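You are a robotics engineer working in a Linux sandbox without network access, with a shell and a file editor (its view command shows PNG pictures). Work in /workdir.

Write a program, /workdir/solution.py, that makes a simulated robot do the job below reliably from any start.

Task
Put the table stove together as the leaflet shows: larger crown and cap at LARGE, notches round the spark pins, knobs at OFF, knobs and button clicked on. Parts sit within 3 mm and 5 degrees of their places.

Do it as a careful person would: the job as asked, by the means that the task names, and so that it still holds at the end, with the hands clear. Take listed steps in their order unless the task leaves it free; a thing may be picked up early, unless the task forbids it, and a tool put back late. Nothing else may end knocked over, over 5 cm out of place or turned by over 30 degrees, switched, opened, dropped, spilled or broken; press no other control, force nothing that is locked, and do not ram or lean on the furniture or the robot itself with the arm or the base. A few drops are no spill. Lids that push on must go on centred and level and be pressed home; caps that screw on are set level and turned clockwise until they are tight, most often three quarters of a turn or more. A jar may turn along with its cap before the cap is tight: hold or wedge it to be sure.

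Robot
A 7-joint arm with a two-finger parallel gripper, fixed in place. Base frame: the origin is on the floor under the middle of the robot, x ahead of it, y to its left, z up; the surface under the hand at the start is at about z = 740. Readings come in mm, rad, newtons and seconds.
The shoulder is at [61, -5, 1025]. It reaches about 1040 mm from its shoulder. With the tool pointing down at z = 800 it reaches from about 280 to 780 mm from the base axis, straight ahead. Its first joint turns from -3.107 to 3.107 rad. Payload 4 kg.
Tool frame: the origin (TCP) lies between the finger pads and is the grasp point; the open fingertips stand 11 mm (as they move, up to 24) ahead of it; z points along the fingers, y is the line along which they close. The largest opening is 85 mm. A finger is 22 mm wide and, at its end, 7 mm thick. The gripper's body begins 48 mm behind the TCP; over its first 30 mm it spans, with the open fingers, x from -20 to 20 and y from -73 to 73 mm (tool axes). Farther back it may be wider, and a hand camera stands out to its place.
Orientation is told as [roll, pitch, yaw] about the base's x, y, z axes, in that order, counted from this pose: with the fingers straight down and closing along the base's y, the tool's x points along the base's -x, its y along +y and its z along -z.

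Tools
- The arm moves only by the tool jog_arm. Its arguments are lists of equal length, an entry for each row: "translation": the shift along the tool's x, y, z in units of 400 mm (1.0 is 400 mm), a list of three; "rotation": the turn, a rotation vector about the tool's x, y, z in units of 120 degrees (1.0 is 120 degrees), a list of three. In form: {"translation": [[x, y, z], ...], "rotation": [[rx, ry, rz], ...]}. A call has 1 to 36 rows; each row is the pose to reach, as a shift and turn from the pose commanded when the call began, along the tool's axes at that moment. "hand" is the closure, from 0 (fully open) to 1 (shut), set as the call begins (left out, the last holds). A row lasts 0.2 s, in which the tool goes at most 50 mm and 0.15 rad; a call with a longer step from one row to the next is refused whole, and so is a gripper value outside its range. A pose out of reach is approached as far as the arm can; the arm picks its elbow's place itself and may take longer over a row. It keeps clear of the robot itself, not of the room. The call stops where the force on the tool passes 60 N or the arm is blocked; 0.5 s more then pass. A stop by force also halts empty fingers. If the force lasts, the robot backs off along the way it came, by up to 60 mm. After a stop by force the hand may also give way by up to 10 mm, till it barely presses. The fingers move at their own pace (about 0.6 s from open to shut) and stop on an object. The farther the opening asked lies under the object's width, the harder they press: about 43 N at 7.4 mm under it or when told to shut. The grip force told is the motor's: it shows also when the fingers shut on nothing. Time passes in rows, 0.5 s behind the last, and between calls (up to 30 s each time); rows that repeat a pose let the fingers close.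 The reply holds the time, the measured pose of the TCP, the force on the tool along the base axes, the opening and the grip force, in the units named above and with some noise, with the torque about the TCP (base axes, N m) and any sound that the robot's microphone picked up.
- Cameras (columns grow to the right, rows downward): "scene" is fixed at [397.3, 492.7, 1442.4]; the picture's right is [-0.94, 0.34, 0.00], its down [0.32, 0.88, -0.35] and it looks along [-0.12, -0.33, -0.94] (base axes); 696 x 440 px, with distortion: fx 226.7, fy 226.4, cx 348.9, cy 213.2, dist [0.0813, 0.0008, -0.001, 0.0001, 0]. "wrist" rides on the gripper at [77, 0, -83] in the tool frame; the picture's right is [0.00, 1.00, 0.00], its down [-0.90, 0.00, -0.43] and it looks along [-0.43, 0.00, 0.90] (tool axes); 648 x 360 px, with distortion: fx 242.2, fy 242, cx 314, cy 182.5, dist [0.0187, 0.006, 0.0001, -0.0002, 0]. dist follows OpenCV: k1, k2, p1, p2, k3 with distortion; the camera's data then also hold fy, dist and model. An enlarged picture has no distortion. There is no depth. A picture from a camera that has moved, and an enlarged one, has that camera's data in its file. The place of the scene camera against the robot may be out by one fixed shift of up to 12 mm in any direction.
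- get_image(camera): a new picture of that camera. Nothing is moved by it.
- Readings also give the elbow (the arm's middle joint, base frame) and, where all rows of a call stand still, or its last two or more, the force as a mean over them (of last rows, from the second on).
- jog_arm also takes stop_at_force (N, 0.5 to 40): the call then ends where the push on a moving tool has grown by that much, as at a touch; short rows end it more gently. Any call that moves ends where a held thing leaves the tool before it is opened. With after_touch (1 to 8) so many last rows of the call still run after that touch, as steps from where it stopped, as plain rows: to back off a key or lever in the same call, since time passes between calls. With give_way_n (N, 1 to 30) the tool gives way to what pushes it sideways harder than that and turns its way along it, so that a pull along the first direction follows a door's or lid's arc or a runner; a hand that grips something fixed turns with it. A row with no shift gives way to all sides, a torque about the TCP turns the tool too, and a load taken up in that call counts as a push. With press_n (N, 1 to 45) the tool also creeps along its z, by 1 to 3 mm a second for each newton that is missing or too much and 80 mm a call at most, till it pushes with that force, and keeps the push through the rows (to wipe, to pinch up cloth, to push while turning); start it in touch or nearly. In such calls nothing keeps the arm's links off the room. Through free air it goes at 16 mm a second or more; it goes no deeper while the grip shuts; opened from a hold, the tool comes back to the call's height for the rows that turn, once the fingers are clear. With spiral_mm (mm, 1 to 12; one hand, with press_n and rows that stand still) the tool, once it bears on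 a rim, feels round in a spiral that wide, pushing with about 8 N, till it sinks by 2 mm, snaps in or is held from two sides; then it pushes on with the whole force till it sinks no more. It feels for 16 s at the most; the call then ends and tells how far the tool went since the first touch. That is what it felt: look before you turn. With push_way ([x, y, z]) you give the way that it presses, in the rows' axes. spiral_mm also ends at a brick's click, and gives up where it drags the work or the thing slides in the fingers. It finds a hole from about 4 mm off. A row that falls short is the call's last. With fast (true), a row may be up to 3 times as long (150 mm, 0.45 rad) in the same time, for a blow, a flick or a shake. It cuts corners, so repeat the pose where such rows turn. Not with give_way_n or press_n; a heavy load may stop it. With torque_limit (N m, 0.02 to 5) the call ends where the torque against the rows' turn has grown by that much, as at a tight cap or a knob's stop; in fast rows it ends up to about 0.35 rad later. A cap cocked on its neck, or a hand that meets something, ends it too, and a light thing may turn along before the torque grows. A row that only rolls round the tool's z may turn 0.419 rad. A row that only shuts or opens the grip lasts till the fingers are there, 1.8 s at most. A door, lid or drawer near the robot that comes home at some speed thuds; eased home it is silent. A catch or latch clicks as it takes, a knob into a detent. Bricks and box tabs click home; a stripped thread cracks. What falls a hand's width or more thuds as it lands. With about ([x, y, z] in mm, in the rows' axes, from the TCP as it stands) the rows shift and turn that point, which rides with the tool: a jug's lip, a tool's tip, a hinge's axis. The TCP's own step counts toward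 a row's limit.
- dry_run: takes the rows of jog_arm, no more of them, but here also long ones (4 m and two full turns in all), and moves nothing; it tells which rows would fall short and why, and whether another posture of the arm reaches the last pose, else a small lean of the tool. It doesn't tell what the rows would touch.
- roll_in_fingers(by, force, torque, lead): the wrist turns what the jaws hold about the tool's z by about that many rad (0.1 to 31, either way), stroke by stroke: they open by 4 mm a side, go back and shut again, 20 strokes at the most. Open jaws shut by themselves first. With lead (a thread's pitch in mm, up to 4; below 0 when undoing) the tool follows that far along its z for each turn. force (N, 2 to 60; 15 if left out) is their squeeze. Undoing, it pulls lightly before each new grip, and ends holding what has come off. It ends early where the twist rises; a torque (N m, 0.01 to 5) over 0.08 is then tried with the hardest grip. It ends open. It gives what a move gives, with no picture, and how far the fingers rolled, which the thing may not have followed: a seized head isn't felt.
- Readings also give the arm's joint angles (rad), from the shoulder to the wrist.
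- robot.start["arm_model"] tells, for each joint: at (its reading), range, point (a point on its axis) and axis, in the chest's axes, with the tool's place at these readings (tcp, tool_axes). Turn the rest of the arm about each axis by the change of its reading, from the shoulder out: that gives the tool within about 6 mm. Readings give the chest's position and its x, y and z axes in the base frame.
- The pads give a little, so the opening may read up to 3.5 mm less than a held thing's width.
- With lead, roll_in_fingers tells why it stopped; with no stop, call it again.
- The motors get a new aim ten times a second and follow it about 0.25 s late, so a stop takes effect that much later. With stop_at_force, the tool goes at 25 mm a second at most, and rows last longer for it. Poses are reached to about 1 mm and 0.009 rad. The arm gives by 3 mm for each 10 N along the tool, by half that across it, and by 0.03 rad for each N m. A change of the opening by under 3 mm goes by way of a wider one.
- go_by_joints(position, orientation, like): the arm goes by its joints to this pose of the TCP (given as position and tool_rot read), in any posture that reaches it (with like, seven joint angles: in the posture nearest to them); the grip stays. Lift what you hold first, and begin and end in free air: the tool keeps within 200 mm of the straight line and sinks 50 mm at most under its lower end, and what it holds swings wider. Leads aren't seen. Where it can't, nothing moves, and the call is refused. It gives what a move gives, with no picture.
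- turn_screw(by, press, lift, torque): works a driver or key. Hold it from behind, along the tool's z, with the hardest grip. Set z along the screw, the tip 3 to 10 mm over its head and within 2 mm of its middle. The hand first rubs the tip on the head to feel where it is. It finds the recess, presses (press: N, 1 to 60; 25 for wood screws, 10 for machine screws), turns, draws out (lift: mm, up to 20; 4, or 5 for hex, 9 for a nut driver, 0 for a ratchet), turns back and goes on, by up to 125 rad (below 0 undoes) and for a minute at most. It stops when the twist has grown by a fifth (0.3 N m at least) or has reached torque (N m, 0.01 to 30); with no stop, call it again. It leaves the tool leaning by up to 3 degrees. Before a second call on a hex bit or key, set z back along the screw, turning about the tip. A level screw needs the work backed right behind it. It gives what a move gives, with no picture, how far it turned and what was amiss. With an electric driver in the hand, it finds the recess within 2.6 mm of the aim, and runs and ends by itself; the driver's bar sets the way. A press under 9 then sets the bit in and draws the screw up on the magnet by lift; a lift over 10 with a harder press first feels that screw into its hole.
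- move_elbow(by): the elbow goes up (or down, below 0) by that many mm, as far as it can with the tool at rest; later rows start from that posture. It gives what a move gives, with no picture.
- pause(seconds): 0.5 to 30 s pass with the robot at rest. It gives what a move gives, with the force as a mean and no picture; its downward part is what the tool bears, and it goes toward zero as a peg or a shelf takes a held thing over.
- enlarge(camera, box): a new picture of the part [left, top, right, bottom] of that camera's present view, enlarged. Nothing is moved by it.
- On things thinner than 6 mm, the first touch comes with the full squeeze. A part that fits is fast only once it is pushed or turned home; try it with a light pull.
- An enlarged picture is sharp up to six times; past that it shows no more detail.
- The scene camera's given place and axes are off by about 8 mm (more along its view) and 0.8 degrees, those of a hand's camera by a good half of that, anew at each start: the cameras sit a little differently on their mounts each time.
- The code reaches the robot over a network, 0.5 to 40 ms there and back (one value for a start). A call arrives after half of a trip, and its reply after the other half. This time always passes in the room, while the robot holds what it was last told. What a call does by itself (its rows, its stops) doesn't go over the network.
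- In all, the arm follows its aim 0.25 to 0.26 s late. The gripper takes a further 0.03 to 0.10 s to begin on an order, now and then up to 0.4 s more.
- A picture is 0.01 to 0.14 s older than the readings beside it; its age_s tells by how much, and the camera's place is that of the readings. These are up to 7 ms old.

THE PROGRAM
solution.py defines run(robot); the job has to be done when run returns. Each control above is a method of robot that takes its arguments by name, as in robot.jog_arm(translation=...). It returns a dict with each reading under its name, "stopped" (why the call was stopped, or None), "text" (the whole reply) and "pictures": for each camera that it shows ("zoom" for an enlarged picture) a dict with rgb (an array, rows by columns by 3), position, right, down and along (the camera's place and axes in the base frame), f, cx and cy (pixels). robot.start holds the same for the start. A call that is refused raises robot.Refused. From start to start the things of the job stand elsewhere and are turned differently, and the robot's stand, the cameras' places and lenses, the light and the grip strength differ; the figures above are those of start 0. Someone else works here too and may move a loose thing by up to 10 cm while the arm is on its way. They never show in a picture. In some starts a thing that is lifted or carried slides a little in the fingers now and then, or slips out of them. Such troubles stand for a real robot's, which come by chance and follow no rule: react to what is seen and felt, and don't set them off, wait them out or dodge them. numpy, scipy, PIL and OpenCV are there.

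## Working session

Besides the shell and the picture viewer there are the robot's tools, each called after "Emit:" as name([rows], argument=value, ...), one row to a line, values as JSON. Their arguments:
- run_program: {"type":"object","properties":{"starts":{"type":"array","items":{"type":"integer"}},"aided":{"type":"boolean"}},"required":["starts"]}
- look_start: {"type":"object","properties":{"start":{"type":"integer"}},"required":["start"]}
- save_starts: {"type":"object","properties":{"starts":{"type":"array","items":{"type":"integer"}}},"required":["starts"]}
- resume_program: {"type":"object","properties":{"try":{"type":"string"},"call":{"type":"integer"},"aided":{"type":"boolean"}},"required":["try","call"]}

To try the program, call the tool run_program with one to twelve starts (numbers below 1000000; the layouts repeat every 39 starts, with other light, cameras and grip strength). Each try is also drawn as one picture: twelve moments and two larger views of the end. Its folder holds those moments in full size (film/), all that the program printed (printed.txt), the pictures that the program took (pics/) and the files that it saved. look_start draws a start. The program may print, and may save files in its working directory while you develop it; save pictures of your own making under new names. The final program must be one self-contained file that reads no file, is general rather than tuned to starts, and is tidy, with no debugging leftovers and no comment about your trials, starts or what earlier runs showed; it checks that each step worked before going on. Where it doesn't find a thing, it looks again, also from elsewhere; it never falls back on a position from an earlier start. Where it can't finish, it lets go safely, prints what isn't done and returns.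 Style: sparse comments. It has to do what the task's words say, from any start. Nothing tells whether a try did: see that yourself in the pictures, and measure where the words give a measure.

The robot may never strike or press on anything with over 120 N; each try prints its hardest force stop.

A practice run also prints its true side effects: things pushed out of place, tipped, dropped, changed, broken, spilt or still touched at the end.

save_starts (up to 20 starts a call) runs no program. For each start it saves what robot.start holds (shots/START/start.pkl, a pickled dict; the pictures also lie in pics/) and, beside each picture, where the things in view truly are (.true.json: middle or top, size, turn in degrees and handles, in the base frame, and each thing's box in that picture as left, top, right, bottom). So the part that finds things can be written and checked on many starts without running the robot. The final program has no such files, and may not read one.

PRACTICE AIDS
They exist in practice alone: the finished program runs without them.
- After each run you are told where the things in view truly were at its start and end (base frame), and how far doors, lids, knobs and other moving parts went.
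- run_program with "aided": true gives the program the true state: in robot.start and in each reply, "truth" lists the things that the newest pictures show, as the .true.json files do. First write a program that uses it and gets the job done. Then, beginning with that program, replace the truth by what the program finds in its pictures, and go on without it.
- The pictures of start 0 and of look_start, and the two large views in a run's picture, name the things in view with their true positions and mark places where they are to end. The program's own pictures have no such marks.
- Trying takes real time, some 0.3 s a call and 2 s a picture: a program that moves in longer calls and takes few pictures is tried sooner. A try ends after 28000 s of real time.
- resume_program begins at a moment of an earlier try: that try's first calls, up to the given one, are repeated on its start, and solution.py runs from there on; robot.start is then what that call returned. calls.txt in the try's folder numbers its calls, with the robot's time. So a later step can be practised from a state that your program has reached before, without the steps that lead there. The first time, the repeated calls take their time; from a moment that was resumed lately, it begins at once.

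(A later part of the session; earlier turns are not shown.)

View /workdir/v/m1.png

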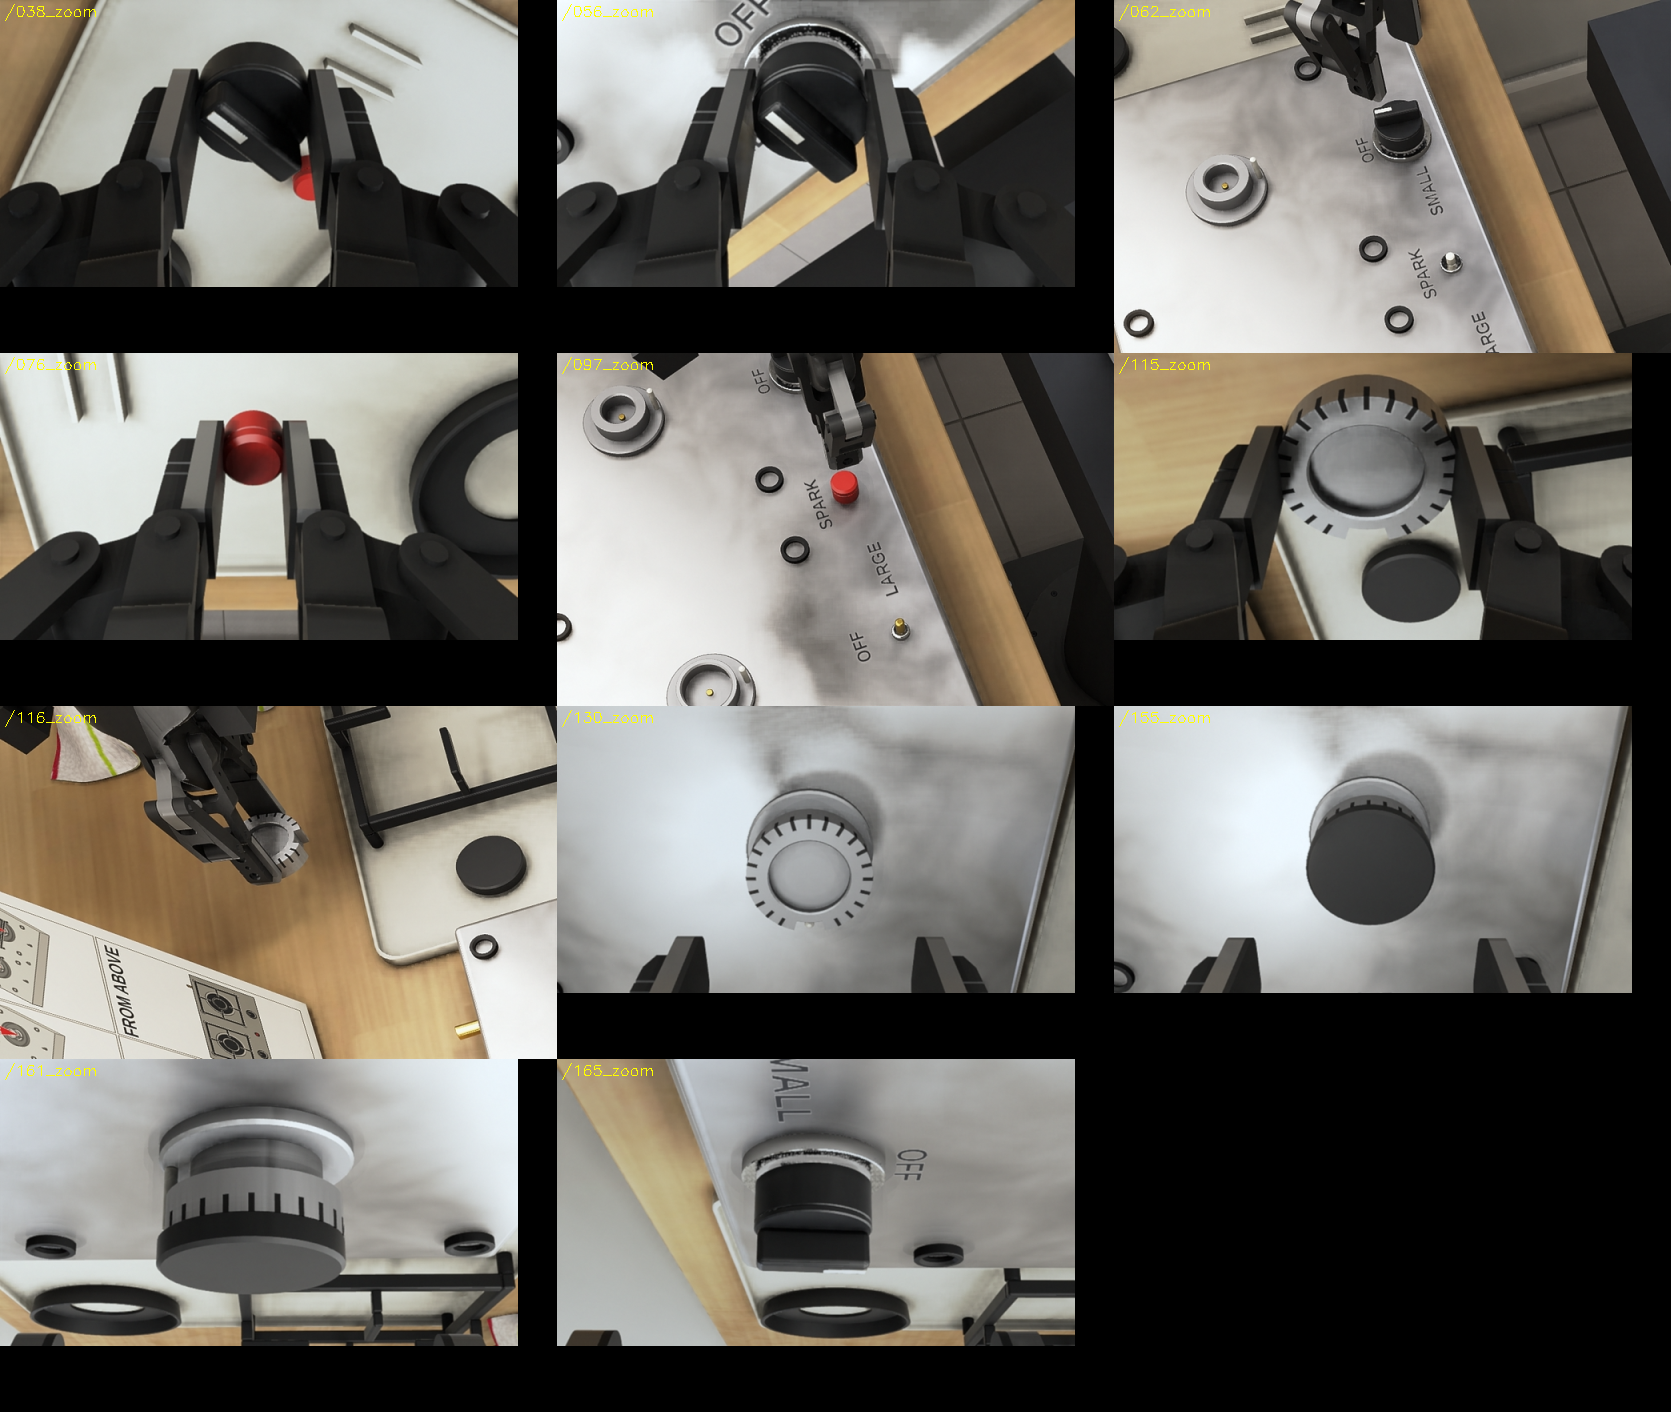

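```bash
cd /workdir; ls; ls runs | tail -30; cat base.py; cat vis0.py; cat ba1.py; cat kin.py; cat mont.py
```

```text
an1.py
ba0.py
ba1.py
base.py
geo.py
geo2.py
geo3.py
kin.py
mont.py
pics
runs
shots
solution.py
start0
tab.py
tab2.py
v
vis0.py
002_start1
004_start0
005_start0
006_start0
007_start0
008_start0
008_start22
008_start37
008_start6
009_start0
010_start0
011_start0
012_start0
import math
import numpy as np
import cv2
from scipy.spatial.transform import Rotation as Rot

R0 = np.diag([-1.0, 1.0, -1.0])
CAM = np.array([77.0, 0, -83])
ALONG = np.array([-0.43, 0, 0.9028])

def rot_of(rpy):
    return Rot.from_euler('xyz', rpy).as_matrix() @ R0

def down(yaw, pitch=0.0):
    return rot_of([0, pitch, yaw])

def wrap(a):
    return (a + math.pi) % (2 * math.pi) - math.pi

class Arm:
    def __init__(s, robot):
        s.r = robot
        s.take(robot.start)
    def take(s, r):
        s.last = r
        s.p = np.array(r['position'], float)
        s.R = rot_of(r['tool_rot'])
        s.q = np.array(r['joint angles'])
        if 'out of reach' in r['text']: print('!!', r['stopped'], [l for l in r['text'].split('\n') if 'reach' in l])
        return r
    def rows(s, poses, **kw):
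        T = [(s.R.T @ (p - s.p) / 400).tolist() for p, R in poses]
        W = [(Rot.from_matrix(s.R.T @ R).as_rotvec() / math.radians(120)).tolist() for p, R in poses]
        return s.take(s.r.jog_arm(translation=T, rotation=W, **kw))
    def line(s, p, R=None, step=45, hold=0, **kw):
        p = np.array(p, float); R = s.R if R is None else R
        w = Rot.from_matrix(s.R.T @ R).as_rotvec()
        n = max(1, math.ceil(np.linalg.norm(p - s.p) / step), math.ceil(np.linalg.norm(w) / 0.14))
        poses = [(s.p + (p - s.p) * k / n, s.R @ Rot.from_rotvec(w * k / n).as_matrix()) for k in range(1, n + 1)]
        return s.rows(poses + poses[-1:] * hold, **kw)
    def swing(s, p, yaw, pitch=0.0):
        p = np.array(p, float)
        az = lambda p: math.atan2(p[1], p[0] - 60)
        ro, pi0, y0 = Rot.from_matrix(s.R @ R0).as_euler('xyz')
        a0, a1 = az(s.p), az(p)
        w0 = wrap(y0 - a0 - math.pi); w1 = wrap(yaw - a1 - math.pi)
        if abs(w0 - s.q[6]) > math.pi: w0 += math.copysign(2 * math.pi, s.q[6])
        r0, r1 = math.hypot(s.p[0] - 60, s.p[1]), math.hypot(p[0] - 60, p[1])
        n = max(1, math.ceil(math.hypot(math.hypot((a1 - a0) * max(r0, r1), r1 - r0), p[2] - s.p[2]) / 42), math.ceil(math.hypot(w1 + a1 - w0 - a0, pitch - pi0) / 0.13))
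        poses = []
        for k in range(1, n + 1):
            t = k / n; a = a0 + (a1 - a0) * t; r = r0 + (r1 - r0) * t
            poses.append((np.array([60 + r * math.cos(a), r * math.sin(a), s.p[2] + (p[2] - s.p[2]) * t]), rot_of([ro * (1 - t), pi0 + (pitch - pi0) * t, a + math.pi + w0 + (w1 - w0) * t])))
        for i in range(0, n, 9): s.rows(poses[i:i + 9])

def peek(a, P, dist, yaw, pitch, zoom, up=0.0, safe=930):
    R = down(yaw, pitch)
    ray = R @ (ALONG + up * np.array([0.9028, 0, 0.43])); ray /= np.linalg.norm(ray)
    p = np.array(P) - dist * ray - R @ CAM
    z = max(p[2], safe)
    if a.p[2] < safe - 3: a.line([a.p[0], a.p[1], safe])
    a.swing([p[0], p[1], z], yaw, pitch)
    r = a.line(p, R, hold=1)
    d = a.R.T @ (np.array(P) - a.p) - CAM
    z = d @ ALONG
    u, v = 314 + 242 * d[1] / z, 182 + 242 * (d @ np.array([-0.9028, 0, -0.43])) / z
    w, h = 324 / zoom, 180 / zoom
    u = np.clip(u, w, 648 - w); v = np.clip(v, h, 360 - h)
    print(P, p.round(), r['position'], r['joint angles'])
    return a.r.enlarge(camera='wrist', box=[int(u - w), int(v - h), int(u + w), int(v + h)])

def show(tag, r):
    print(tag, {k: (v if not k.startswith('stopped') else str(v)[:60]) for k, v in r.items() if not k.startswith('stopped in') and k not in ('time_s','tool_rot','ft_torque','text', 'pictures', 'truth', 'chest position', 'chest axes', 'elbow', 'joint angles', "joints allow a turn about the tool's z of")})

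def servo(a, p, R, tol=0.4):
    for k in range(2):
        a.line(p, R, hold=1)
        if np.linalg.norm(a.p - p) < tol: break

def scene_zoom(a, P, zoom):
    pic = a.r.start['pictures'].get('scene') or SCENE
    d = np.array(P) - pic['position']; z = d @ pic['along']
    u, v = pic['cx'] + pic['f'] * (d @ pic['right']) / z, pic['cy'] + pic['f'] * (d @ pic['down']) / z
    w, h = 348 / zoom, 220 / zoom
    u = np.clip(u, w, 696 - w); v = np.clip(v, h, 440 - h)
    return a.r.enlarge(camera='scene', box=[int(u - w), int(v - h), int(u + w), int(v + h)])

def tip(w):
    return 11 + (math.sqrt(57.15 ** 2 - (37.6 - (85 - w) / 2) ** 2) - 43.04)

O=np.array([444.45,83.81,794.6]); YS=-1.55676
def S(x,y,z): return O+Rot.from_rotvec([0,0,YS]).apply([x,y,z])
def truth(a,name,near):
    r=a.r.get_image(camera='wrist')
    T=[t for t in r.get('truth',[]) if name in t['name']]
    if T:
        t=min(T,key=lambda t:np.linalg.norm(np.array(t['centre'])-near)); print('  TRUTH',t['name'],t['centre'],t['yaw'],t['tilt'],t['foot_top_z'])
def grab(a,xy,ztip,w,yaw,extra=14):
    p=np.array([xy[0],xy[1],ztip+tip(w)])
    a.line([a.p[0],a.p[1],max(a.p[2],920)])
    a.swing([xy[0],xy[1],920],yaw)
    a.line(p+[0,0,30],down(yaw),hand=1-min(85,w+extra)/85,hold=1)
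    servo(a,p+[0,0,30],down(yaw))
    a.line(p,down(yaw),stop_at_force=5,step=5)
    servo(a,p,down(yaw))
    show('closed',a.line(a.p,hand=1,hold=4))
    g=a.p.copy(); 
    show('lifted',a.line(a.p+[0,0,60],step=15,hold=4))
    return g
def put(a,p,yaw,w,force=6,extra=10):
    a.line([a.p[0],a.p[1],930])
    a.swing([p[0],p[1],930],yaw)
    servo(a,p+[0,0,20],down(yaw))
    r=a.line(a.p-[0,0,24],stop_at_force=force,step=2); show('put',r); print('  rel',(a.p-p).round(1))
def free(a,w,extra=10):
    a.line(a.p,hand=1-min(85,w+extra)/85,hold=3)
    a.line(a.p+[0,0,60])
import math, pickle, json
import numpy as np, cv2
from scipy.spatial.transform import Rotation as Rot
from scipy.optimize import least_squares
from scipy.ndimage import map_coordinates, gaussian_filter1d
np.set_printoptions(precision=3,suppress=True,linewidth=170)
def rv(w): return Rot.from_rotvec(w).as_matrix()
class View:
    def __init__(s,pic,mount=np.zeros(6)):
        s.pic=pic; s.rgb=np.asarray(pic['rgb']); s.gray=cv2.GaussianBlur(s.rgb.astype(np.float32).mean(2),(0,0),0.6)
        A=np.array([pic['right'],pic['down'],pic['along']],float).T
        U,_,V=np.linalg.svd(A); s.A0=U@V; s.C0=np.array(pic['position'],float)
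        s.f=np.array([pic['f'],pic.get('fy',pic['f'])]); s.c=np.array([pic['cx'],pic['cy']])-0.5; s.k=pic.get('dist')
        s.set(mount)
    def set(s,m):
        s.C=s.C0+s.A0@m[:3]; s.A=s.A0@rv(m[3:6])
    def project(s,P):
        d=(np.asarray(P,float)-s.C)@s.A
        x,y=d[...,0]/d[...,2],d[...,1]/d[...,2]
        if s.k is not None:
            k=s.k; r2=x*x+y*y; g=1+k[0]*r2+k[1]*r2*r2
            x,y=x*g+2*k[2]*x*y+k[3]*(r2+2*x*x),y*g+k[2]*(r2+2*y*y)+2*k[3]*x*y
        return np.stack([x,y],-1)*s.f+s.c
    def ortho(s,c,half,res,yaw=0,R=None):
        g=np.arange(-half,half+1e-6,res); X,Y=np.meshgrid(g,-g)
        R=rv([0,0,yaw]) if R is None else R
        P=np.array(c)+X[...,None]*R[:,0]+Y[...,None]*R[:,1]
        uv=s.project(P).astype(np.float32)
        return cv2.remap(s.rgb,uv[...,0],uv[...,1],cv2.INTER_CUBIC)
def outline(profile,C,th,outer=True):
    pr=np.array(profile,float); e=np.stack([np.cos(th),np.sin(th),0*th],1)
    k=(pr[None,:,0]-(e@C)[:,None])/(C[2]-pr[None,:,1])
    i=k.argmax(1) if outer else k.argmin(1)
    P=e*pr[i,0][:,None]; P[:,2]=pr[i,1]
    return P,np.stack([-e[:,1],e[:,0],0*th],1),i
def measure(v,P,T,pol,L):
    uv=v.project(P); t=v.project(P+0.1*T)-uv; t/=np.linalg.norm(t,axis=1)[:,None]
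    n=np.stack([-t[:,1],t[:,0]],1)
    s=np.arange(-L-1,L+1.01,0.5); q=uv[:,None]+s[None,:,None]*n[:,None]
    h,w=v.gray.shape; ok=(q[...,0].min(1)>1)&(q[...,0].max(1)<w-2)&(q[...,1].min(1)>1)&(q[...,1].max(1)<h-2)
    I=map_coordinates(v.gray,[q[...,1],q[...,0]],order=1,mode='nearest')
    g=gaussian_filter1d(I,1.0,axis=1,order=1)*2
    g=g*pol if pol else np.abs(g)
    i=g[:,2:-2].argmax(1)+2; k=np.arange(len(P)); a,b,c=g[k,i-1],g[k,i],g[k,i+1]
    d=s[i]+0.5*np.clip(0.5*(a-c)/np.minimum(a-2*b+c,-1e-6),-1,1)
    return uv+d[:,None]*n,n,b*ok,d
def loadpic(f,mount=np.zeros(6)):
    p=json.load(open(f[:-4]+'.json')); p['rgb']=cv2.imread(f)[...,::-1].copy(); return View(p,mount)
def draw(v,sets,scale=2,crop=None):
    im=cv2.resize(v.rgb[...,::-1].copy(),None,fx=scale,fy=scale,interpolation=cv2.INTER_CUBIC)
    for k,P in enumerate(sets):
        for u in v.project(P):
            if np.all(np.abs(u)<5000): cv2.circle(im,tuple(((u+.5)*scale*16-8).astype(int).tolist()),10,[(0,0,255),(0,255,0),(255,0,255),(255,255,0),(0,255,255)][k%5],-1,cv2.LINE_AA,4)
    return im
from vis0 import *
from mont import mont
import sys
def ringcentres(v,c,yaw,rings,z):
    im=v.ortho([c[0],c[1],z+2],260,0.5,yaw).astype(np.float32).mean(2)
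    g=np.arange(-28,29)*0.5; r=np.hypot(*np.meshgrid(g,g))
    K=np.where((r>6.5)&(r<10),-1.,0.); K[(r<5.5)|((r>11)&(r<14))]=1; K[K>0]/=(K>0).sum(); K[K<0]/=(K<0).sum()
    S=cv2.filter2D(np.log(im+10),-1,K.astype(np.float32))
    out=[]
    for x,y in rings:
        i,j=int(520-2*y),int(520+2*x); W=S[i-30:i+30,j-30:j+30]; a,b=np.unravel_index(W.argmax(),W.shape)
        out.append(((j-30+b-520)/2,-(i-30+a-520)/2,W.max()))
    return np.array(out)
for s in (0,6,22,37):
    st,out=pickle.load(open(f'runs/008_start{s}/views.pkl','rb'))
    V=[View(list(r['pictures'].values())[0]) for t,l,r in out if t.startswith('cal') or t=='front']
    c=np.array(st['centre'][:2]+[0]); yaw=math.radians(st['yaw']); Rs=rv([0,0,yaw])
    rings=np.array([(x,y) for x in (-191,-29,29,191) for y in (-61,101)],float)
    th=np.linspace(0,2*np.pi,24,endpoint=False)
    obs=[]
    prof=[(9.5,0),(9.5,4)]
    for vi,v in enumerate(V):
        rc=ringcentres(v,c,yaw,rings,794)
        for k,(x,y,sc) in enumerate(rc):
            if sc<0.45: continue
            o=c+Rs@[x,y,794]
            for L in (3,2):
                P,T,_=outline(prof,v.C-o,th)
                q,n,g,d=measure(v,P+o,T,0,L)
                if (g>3).mean()<0.9: break
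                f=lambda p: ((v.project(P*[p[2],p[2],1]+o+[p[0],p[1],0])-q)*n).sum(1)
                r=least_squares(f,[0,0,1],loss='soft_l1',f_scale=0.3); o=o+[r.x[0],r.x[1],0]
            else:
                if np.std(r.fun)<0.45: obs.append((vi,k,v.project(o+[0,0,2.0]),r.x[2]*10))
    print(s,len(obs),'radius',np.mean([o[3] for o in obs]))
    def f(p):
        for v in V: v.set(p[:6])
        return np.concatenate([V[vi].project(c+Rs@[*p[7+2*k:9+2*k],p[6]+2.0])-uv for vi,k,uv,_ in obs])
    r=least_squares(f,np.r_[np.zeros(6),780,rings.ravel()],loss='soft_l1',f_scale=0.3,x_scale=np.r_[1,1,1,.003,.003,.003,np.ones(17)])
    print('mount',r.x[:3],np.degrees(r.x[3:6]),'z',r.x[6],'rms',np.std(r.fun)); Q=r.x[7:].reshape(8,2); m=Q.mean(0); print(m); 
    a=math.atan2(*(Q[6:].mean(0)-Q[:2].mean(0))[::-1]); print(math.degrees(a),((Q-m)@rv([0,0,a])[:2,:2]).T)
    F=r.fun.reshape(-1,2); vi=np.array([o[0] for o in obs])
    print(np.array([F[vi==i].mean(0) for i in range(len(V)) if (vi==i).any()]).T)
    pickle.dump((r.x[:6],c+Rs@[m[0],m[1],r.x[6]],yaw+a),open(f'v/cal{s}.pkl','wb'))
    RG=np.array([(x,y) for x in (-191,-29,29,191) for y in (-61,101)],float)
    for mode in range(4):
        def f(p):
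            for v in V: v.set(p[:6])
            Rs2=rv([0,0,yaw+p[9]]); o=[]
            for vi,k,uv,_ in obs:
                v=V[vi]; u=v.project(c+p[6:9]+Rs2@[*RG[k],2.0])
                if mode>=1: u=u+(p[10:12] if v.k is None else 0)
                if mode>=2: u=v.c+(u-v.c)*(1+p[12])
                if mode>=3 and v.k is not None: u=v.c+(u-v.c)*(1+p[13]*(((u-v.c)/v.f)**2).sum())
                o.append(u-uv)
            return np.r_[np.concatenate(o),p[10:]*1e-3]
        r=least_squares(f,np.r_[np.zeros(6),0,0,794,0,0,0,0,0],loss='soft_l1',f_scale=0.3,x_scale=np.r_[1,1,1,.003,.003,.003,1,1,1,.003,1,1,.003,.003])
        print('  mode',mode,r.x[:3],np.degrees(r.x[3:6]),r.x[6:],'rms',np.std(r.fun).round(3))
import pickle, numpy as np
from scipy.spatial.transform import Rotation as Rot
from base import *
d=pickle.load(open('shots/0/start.pkl','rb'))
M=d['arm_model']
def fk(q,M=M,chest=np.array([0,0,1024.8])):
    R=np.eye(3); t=np.zeros(3); pts=[];axs=[]
    for a,p,q0,qi in zip(M['axis'],M['point'],M['at'],q):
        a=np.array(a)/np.linalg.norm(a); p=np.array(p)
        pts.append(R@p+t+chest); axs.append(R@a)
        Q=Rot.from_rotvec(a*(qi-q0)).as_matrix()
        t=t+R@(p-Q@p); R=R@Q
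    return R@np.array(M['tcp'])+t+chest, R@np.array(M['tool_axes']).T, np.array(pts), np.array(axs)
if __name__=='__main__':
    np.set_printoptions(precision=3,suppress=True)
    for x in fk(np.zeros(7)): print(x)
    for s in range(0,39,2):
        e=pickle.load(open(f'shots/{s}/start.pkl','rb'))
        p,R,_,_=fk(e['joint angles']); print(s,e['joint angles'],p-e['position'],Rot.from_matrix(R@R0.T).as_rotvec())
import sys,cv2,numpy as np
def mont(files,out,cols=3,scale=1.0,labels=None):
    ims=[cv2.imread(f) if isinstance(f,str) else f for f in files]
    ims=[cv2.resize(i,None,fx=scale,fy=scale,interpolation=cv2.INTER_CUBIC if scale>1 else cv2.INTER_AREA) for i in ims]
    h=max(i.shape[0] for i in ims); w=max(i.shape[1] for i in ims)
    rows=(len(ims)+cols-1)//cols
    M=np.zeros((rows*h,cols*w,3),np.uint8)
    for k,i in enumerate(ims):
        if i.ndim==2: i=cv2.cvtColor(i,cv2.COLOR_GRAY2BGR)
        y,x=k//cols*h,k%cols*w
        M[y:y+i.shape[0],x:x+i.shape[1]]=i
        if labels: cv2.putText(M,str(labels[k]),(x+4,y+16),0,0.5,(0,255,255),1)
    cv2.imwrite(out,M)
if __name__=='__main__':
    mont(sys.argv[4:],sys.argv[1],int(sys.argv[2]),float(sys.argv[3]),[f.split('/')[-1][:-4] for f in sys.argv[4:]])
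```

View /workdir/start0/pics/000_scene.png

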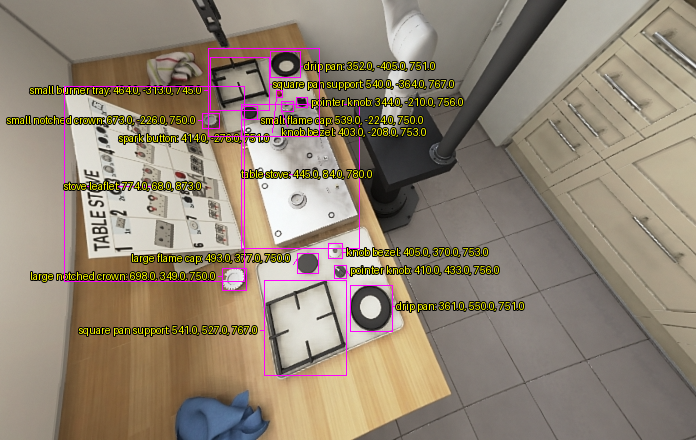

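View /workdir/start0/pics/000_wrist.png

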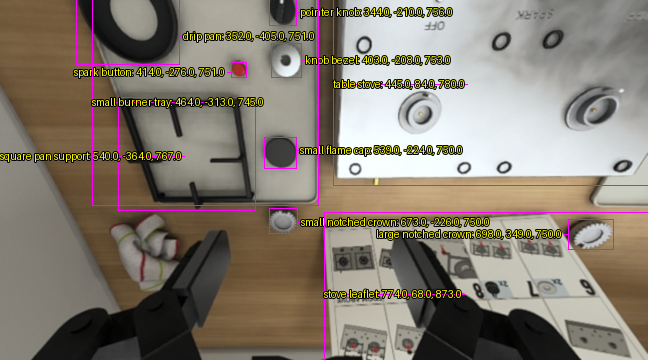

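```bash
cd /workdir; cat tab2.py; python3 tab2.py | head -80; cat shots/0/pics/*wrist.true.json | head -60; ls runs/008_start0/pics runs/012_start0/pics runs/007_start0/pics
```

```text
import json,pickle,collections,sys
import numpy as np, cv2
from mont import mont
D=collections.defaultdict(list)
ims=[]
for s in range(39):
    th={}
    for c in ('scene','wrist'):
        for t in json.load(open(f'shots/{s}/pics/000_{c}.true.json'))['things']:
            th[(t['name'],tuple(t['centre']))]=t
    st=[t for t in th.values() if t['name']=='table stove'][0]
    a=np.radians(st['yaw']); Rm=np.array([[np.cos(a),np.sin(a)],[-np.sin(a),np.cos(a)]])
    im=np.full((230,330,3),255,np.uint8)
    def px(p): 
        q=Rm@(np.array(p[:2])-st['centre'][:2]); return (int(165+q[0]/4.2),int(130-q[1]/4.2))
    cv2.circle(im,px([60,0]),int(734/4.2),(200,200,200)); cv2.circle(im,px([60,0]),int(220/4.2),(200,200,200))
    for t in th.values():
        if 'size' not in t: continue
        c=np.array(t['centre'][:2])
        D[t['name']].append((np.hypot(*(c-[60,0])),*(Rm@(c-st['centre'][:2])),t['centre'][2],t['tilt'],s))
        col={'spark button':(0,0,255),'knob bezel':(255,0,0),'pointer knob':(0,150,0)}.get(t['name'],(200,0,200) if 'crown' in t['name'] else (0,0,0))
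        if t['size'][0]>150:
            b=np.radians(t['yaw']); u=np.array([np.cos(b),np.sin(b)])*t['size'][0]/2; v=np.array([-np.sin(b),np.cos(b)])*t['size'][1]/2
            cv2.polylines(im,[np.array([px(c+u*i+v*j) for i,j in((1,1),(1,-1),(-1,-1),(-1,1))])],True,(0,160,200) if 'tray' in t['name'] else col)
        else: cv2.circle(im,px(c),int(t['size'][0]/8.4+.5),col)
    cv2.putText(im,str(s),(3,225),0,0.6,(0,0,0))
    ims.append(im)
mont(ims,'v/m1.png',6)
np.set_printoptions(precision=0,suppress=True)
for k,v in D.items():
    v=np.array(v); print(k,v.min(0)[:5],v.max(0)[:5], 'far',v[np.argsort(-v[:,0])[:3]][:,[0,5]].tolist().__repr__()[:0], v[np.argsort(-v[:,0])[:3],5], 'near',v[np.argsort(v[:,0])[:3],5],'tilted',v[v[:,4]>0,5])
table stove [326.   0.   0. 780.   0.] [553.   0.   0. 780.   0.] far  [27.  9. 24.] near [ 8. 25. 37.] tilted []
drip pan [ 423. -487. -154.  751.    0.] [741. 487. -52. 751.   0.] far  [22. 36. 24.] near [10. 21. 13.] tilted []
large notched crown [ 547. -352.   89.  750.    0.] [ 841. -245.  298.  754.    6.] far  [22. 26.  6.] near [25. 37. 30.] tilted [10. 11.]
large flame cap [ 471. -353.  -14.  750.    0.] [ 692. -278.  126.  750.    0.] far  [36. 22. 24.] near [25. 11.  3.] tilted []
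square pan support [ 566. -530.   26.  766.    0.] [856. 538. 166. 767.   1.] far  [24. 22. 36.] near [ 4. 21. 10.] tilted [ 1.  3.  3.  6.  9.  9. 10. 13. 13. 15. 18. 19. 22. 24. 25. 28. 29. 31.
 32. 34. 37. 37.]
knob bezel [ 336. -296. -102.  753.    0.] [620. 296.  -6. 753.   0.] far  [22. 36. 32.] near [10.  4. 21.] tilted []
small notched crown [568. 242.  81. 750.   0.] [786. 339. 245. 754.   8.] far  [ 6. 26. 20.] near [30.  2.  7.] tilted [11. 16.]
small flame cap [433. 267. -13. 750.   0.] [673. 358. 135. 750.   0.] far  [26.  6. 31.] near [ 4. 21.  8.] tilted []
pointer knob [ 211. -372. -230.  752.    0.] [673. 350. -29. 756.   0.] far  [22. 24. 10.] near [37. 38. 12.] tilted []
spark button [ 326.  316. -230.  747.    0.] [583. 459.  -4. 751.   0.] far  [11. 26. 31.] near [35.  1. 21.] tilted []
small burner tray [443. 388. -30. 745.   0.] [629. 401.  33. 745.   0.] far  [20.  9. 27.] near [10. 21.  8.] tilted []
stove leaflet [665. -51. 264. 873.   0.] [798.  89. 357. 873.   0.] far  [35. 33. 16.] near [30. 23. 25.] tilted []
large burner tray [ 519. -401.   -8.  745.    0.] [ 669. -390.   19.  745.    0.] far  [26. 29. 19.] near [11.  3. 19.] tilted []
{"time_s": 0.0, "things": [{"name": "table stove", "centre": [445.0, 84.0, 780.0], "size": [440.0, 280.0, 80.0], "yaw": -89.0, "tilt": 0, "foot_top_z": [740.0, 820.0], "box": [333, -13, 667, 185]}, {"name": "drip pan", "centre": [361.0, 550.0, 751.0], "size": [112.0, 112.0, 14.0], "yaw": -90.0, "tilt": 0, "foot_top_z": [744.0, 758.0]}, {"name": "large notched crown", "centre": [698.0, 349.0, 750.0], "size": [56.0, 56.0, 20.0], "yaw": -27.0, "tilt": 0, "foot_top_z": [740.0, 760.0], "box": [568, 219, 613, 249]}, {"name": "large flame cap", "centre": [493.0, 377.0, 750.0], "size": [60.0, 60.0, 12.0], "yaw": -90.0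, "tilt": 0, "foot_top_z": [744.0, 755.0]}, {"name": "square pan support", "centre": [541.0, 527.0, 767.0], "size": [172.0, 172.0, 47.0], "yaw": -90.0, "tilt": 0, "foot_top_z": [744.0, 791.0]}, {"name": "knob bezel", "centre": [405.0, 370.0, 753.0], "size": [39.0, 41.0, 5.0], "yaw": -90.0, "tilt": 0, "foot_top_z": [751.0, 756.0]}, {"name": "drip pan", "centre": [352.0, -405.0, 751.0], "size": [112.0, 112.0, 14.0], "yaw": 39.0, "tilt": 0, "foot_top_z": [744.0, 758.0], "box": [76, -6, 179, 64]}, {"name": "small notched crown", "centre": [673.0, -226.0, 750.0], "size": [48.0, 48.0, 20.0], "yaw": 169.0, "tilt": 0, "foot_top_z": [740.0, 760.0], "box": [269, 208, 297, 233]}, {"name": "small flame cap", "centre": [539.0, -224.0, 750.0], "size": [52.0, 52.0, 12.0], "yaw": -122.0, "tilt": 0, "foot_top_z": [744.0, 755.0], "box": [264, 137, 296, 168]}, {"name": "square pan support", "centre": [540.0, -364.0, 767.0], "size": [172.0, 172.0, 47.0], "yaw": -89.0, "tilt": 0, "foot_top_z": [744.0, 791.0], "box": [118, 97, 255, 210]}, {"name": "knob bezel", "centre": [403.0, -208.0, 753.0], "size": [39.0, 41.0, 5.0], "yaw": -89.0, "tilt": 0, "foot_top_z": [751.0, 756.0], "box": [271, 43, 301, 77]}, {"name": "pointer knob", "centre": [410.0, 433.0, 756.0], "size": [33.0, 33.0, 25.0], "yaw": -148.0, "tilt": 0, "foot_top_z": [744.0, 769.0]}, {"name": "pointer knob", "centre": [344.0, -210.0, 756.0], "size": [33.0, 33.0, 25.0], "yaw": 75.0, "tilt": 0, "foot_top_z": [744.0, 769.0], "box": [269, -1, 296, 25]}, {"name": "spark button", "centre": [414.0, -276.0, 751.0], "size": [18.0, 18.0, 14.0], "yaw": 110.0, "tilt": 0, "foot_top_z": [744.0, 758.0], "box": [231, 62, 246, 77]}, {"name": "small burner tray", "centre": [464.0, -313.0, 745.0], "size": [300.0, 350.0, 11.0], "yaw": -89.0, "tilt": 0,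 "foot_top_z": [740.0, 751.0], "box": [92, -6, 318, 205]}, {"name": "stove leaflet", "centre": [774.0, 68.0, 873.0], "size": [420.0, 193.0, 265.0], "yaw": -85.0, "tilt": 0, "foot_top_z": [740.0, 1005.0], "box": [324, 212, 665, 378]}]}runs/007_start0/pics:
000_scene.json
000_scene.png
000_wrist.json
000_wrist.png
021_zoom.json
021_zoom.png
027_zoom.json
027_zoom.png
033_zoom.json
033_zoom.png
039_zoom.json
039_zoom.png
045_zoom.json
045_zoom.png
051_zoom.json
051_zoom.png
057_zoom.json
057_zoom.png
062_zoom.json
062_zoom.png
069_zoom.json
069_zoom.png
075_zoom.json
075_zoom.png
081_zoom.json
081_zoom.png
087_zoom.json
087_zoom.png
093_zoom.json
093_zoom.png
099_zoom.json
099_zoom.png
105_zoom.json
105_zoom.png
111_zoom.json
111_zoom.png
117_zoom.json
117_zoom.png
123_zoom.json
123_zoom.png
130_zoom.json
130_zoom.png
136_zoom.json
136_zoom.png
143_zoom.json
143_zoom.png
149_zoom.json
149_zoom.png
153_zoom.json
153_zoom.png

runs/008_start0/pics:
000_scene.json
000_scene.png
000_wrist.json
000_wrist.png
007_wrist.json
007_wrist.png
011_wrist.json
011_wrist.png
012_zoom.json
012_zoom.png
016_wrist.json
016_wrist.png
017_zoom.json
017_zoom.png
024_wrist.json
024_wrist.png
025_zoom.json
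025_zoom.png
028_wrist.json
028_wrist.png
029_zoom.json
029_zoom.png
034_wrist.json
034_wrist.png
035_zoom.json
035_zoom.png
040_wrist.json
040_wrist.png
043_wrist.json
043_wrist.png
049_wrist.json
049_wrist.png
053_wrist.json
053_wrist.png
058_wrist.json
058_wrist.png

runs/012_start0/pics:
000_scene.json
000_scene.png
000_wrist.json
000_wrist.png
038_zoom.json
038_zoom.png
048_wrist.json
048_wrist.png
055_wrist.json
055_wrist.png
056_zoom.json
056_zoom.png
061_wrist.json
061_wrist.png
062_zoom.json
062_zoom.png
076_zoom.json
076_zoom.png
084_wrist.json
084_wrist.png
092_wrist.json
092_wrist.png
096_wrist.json
096_wrist.png
097_zoom.json
097_zoom.png
101_wrist.json
101_wrist.png
114_wrist.json
114_wrist.png
115_zoom.json
115_zoom.png
116_zoom.json
116_zoom.png
123_wrist.json
123_wrist.png
129_wrist.json
129_wrist.png
130_zoom.json
130_zoom.png
148_wrist.json
148_wrist.png
154_wrist.json
154_wrist.png
155_zoom.json
155_zoom.png
161_zoom.json
161_zoom.png
165_zoom.json
165_zoom.png
```

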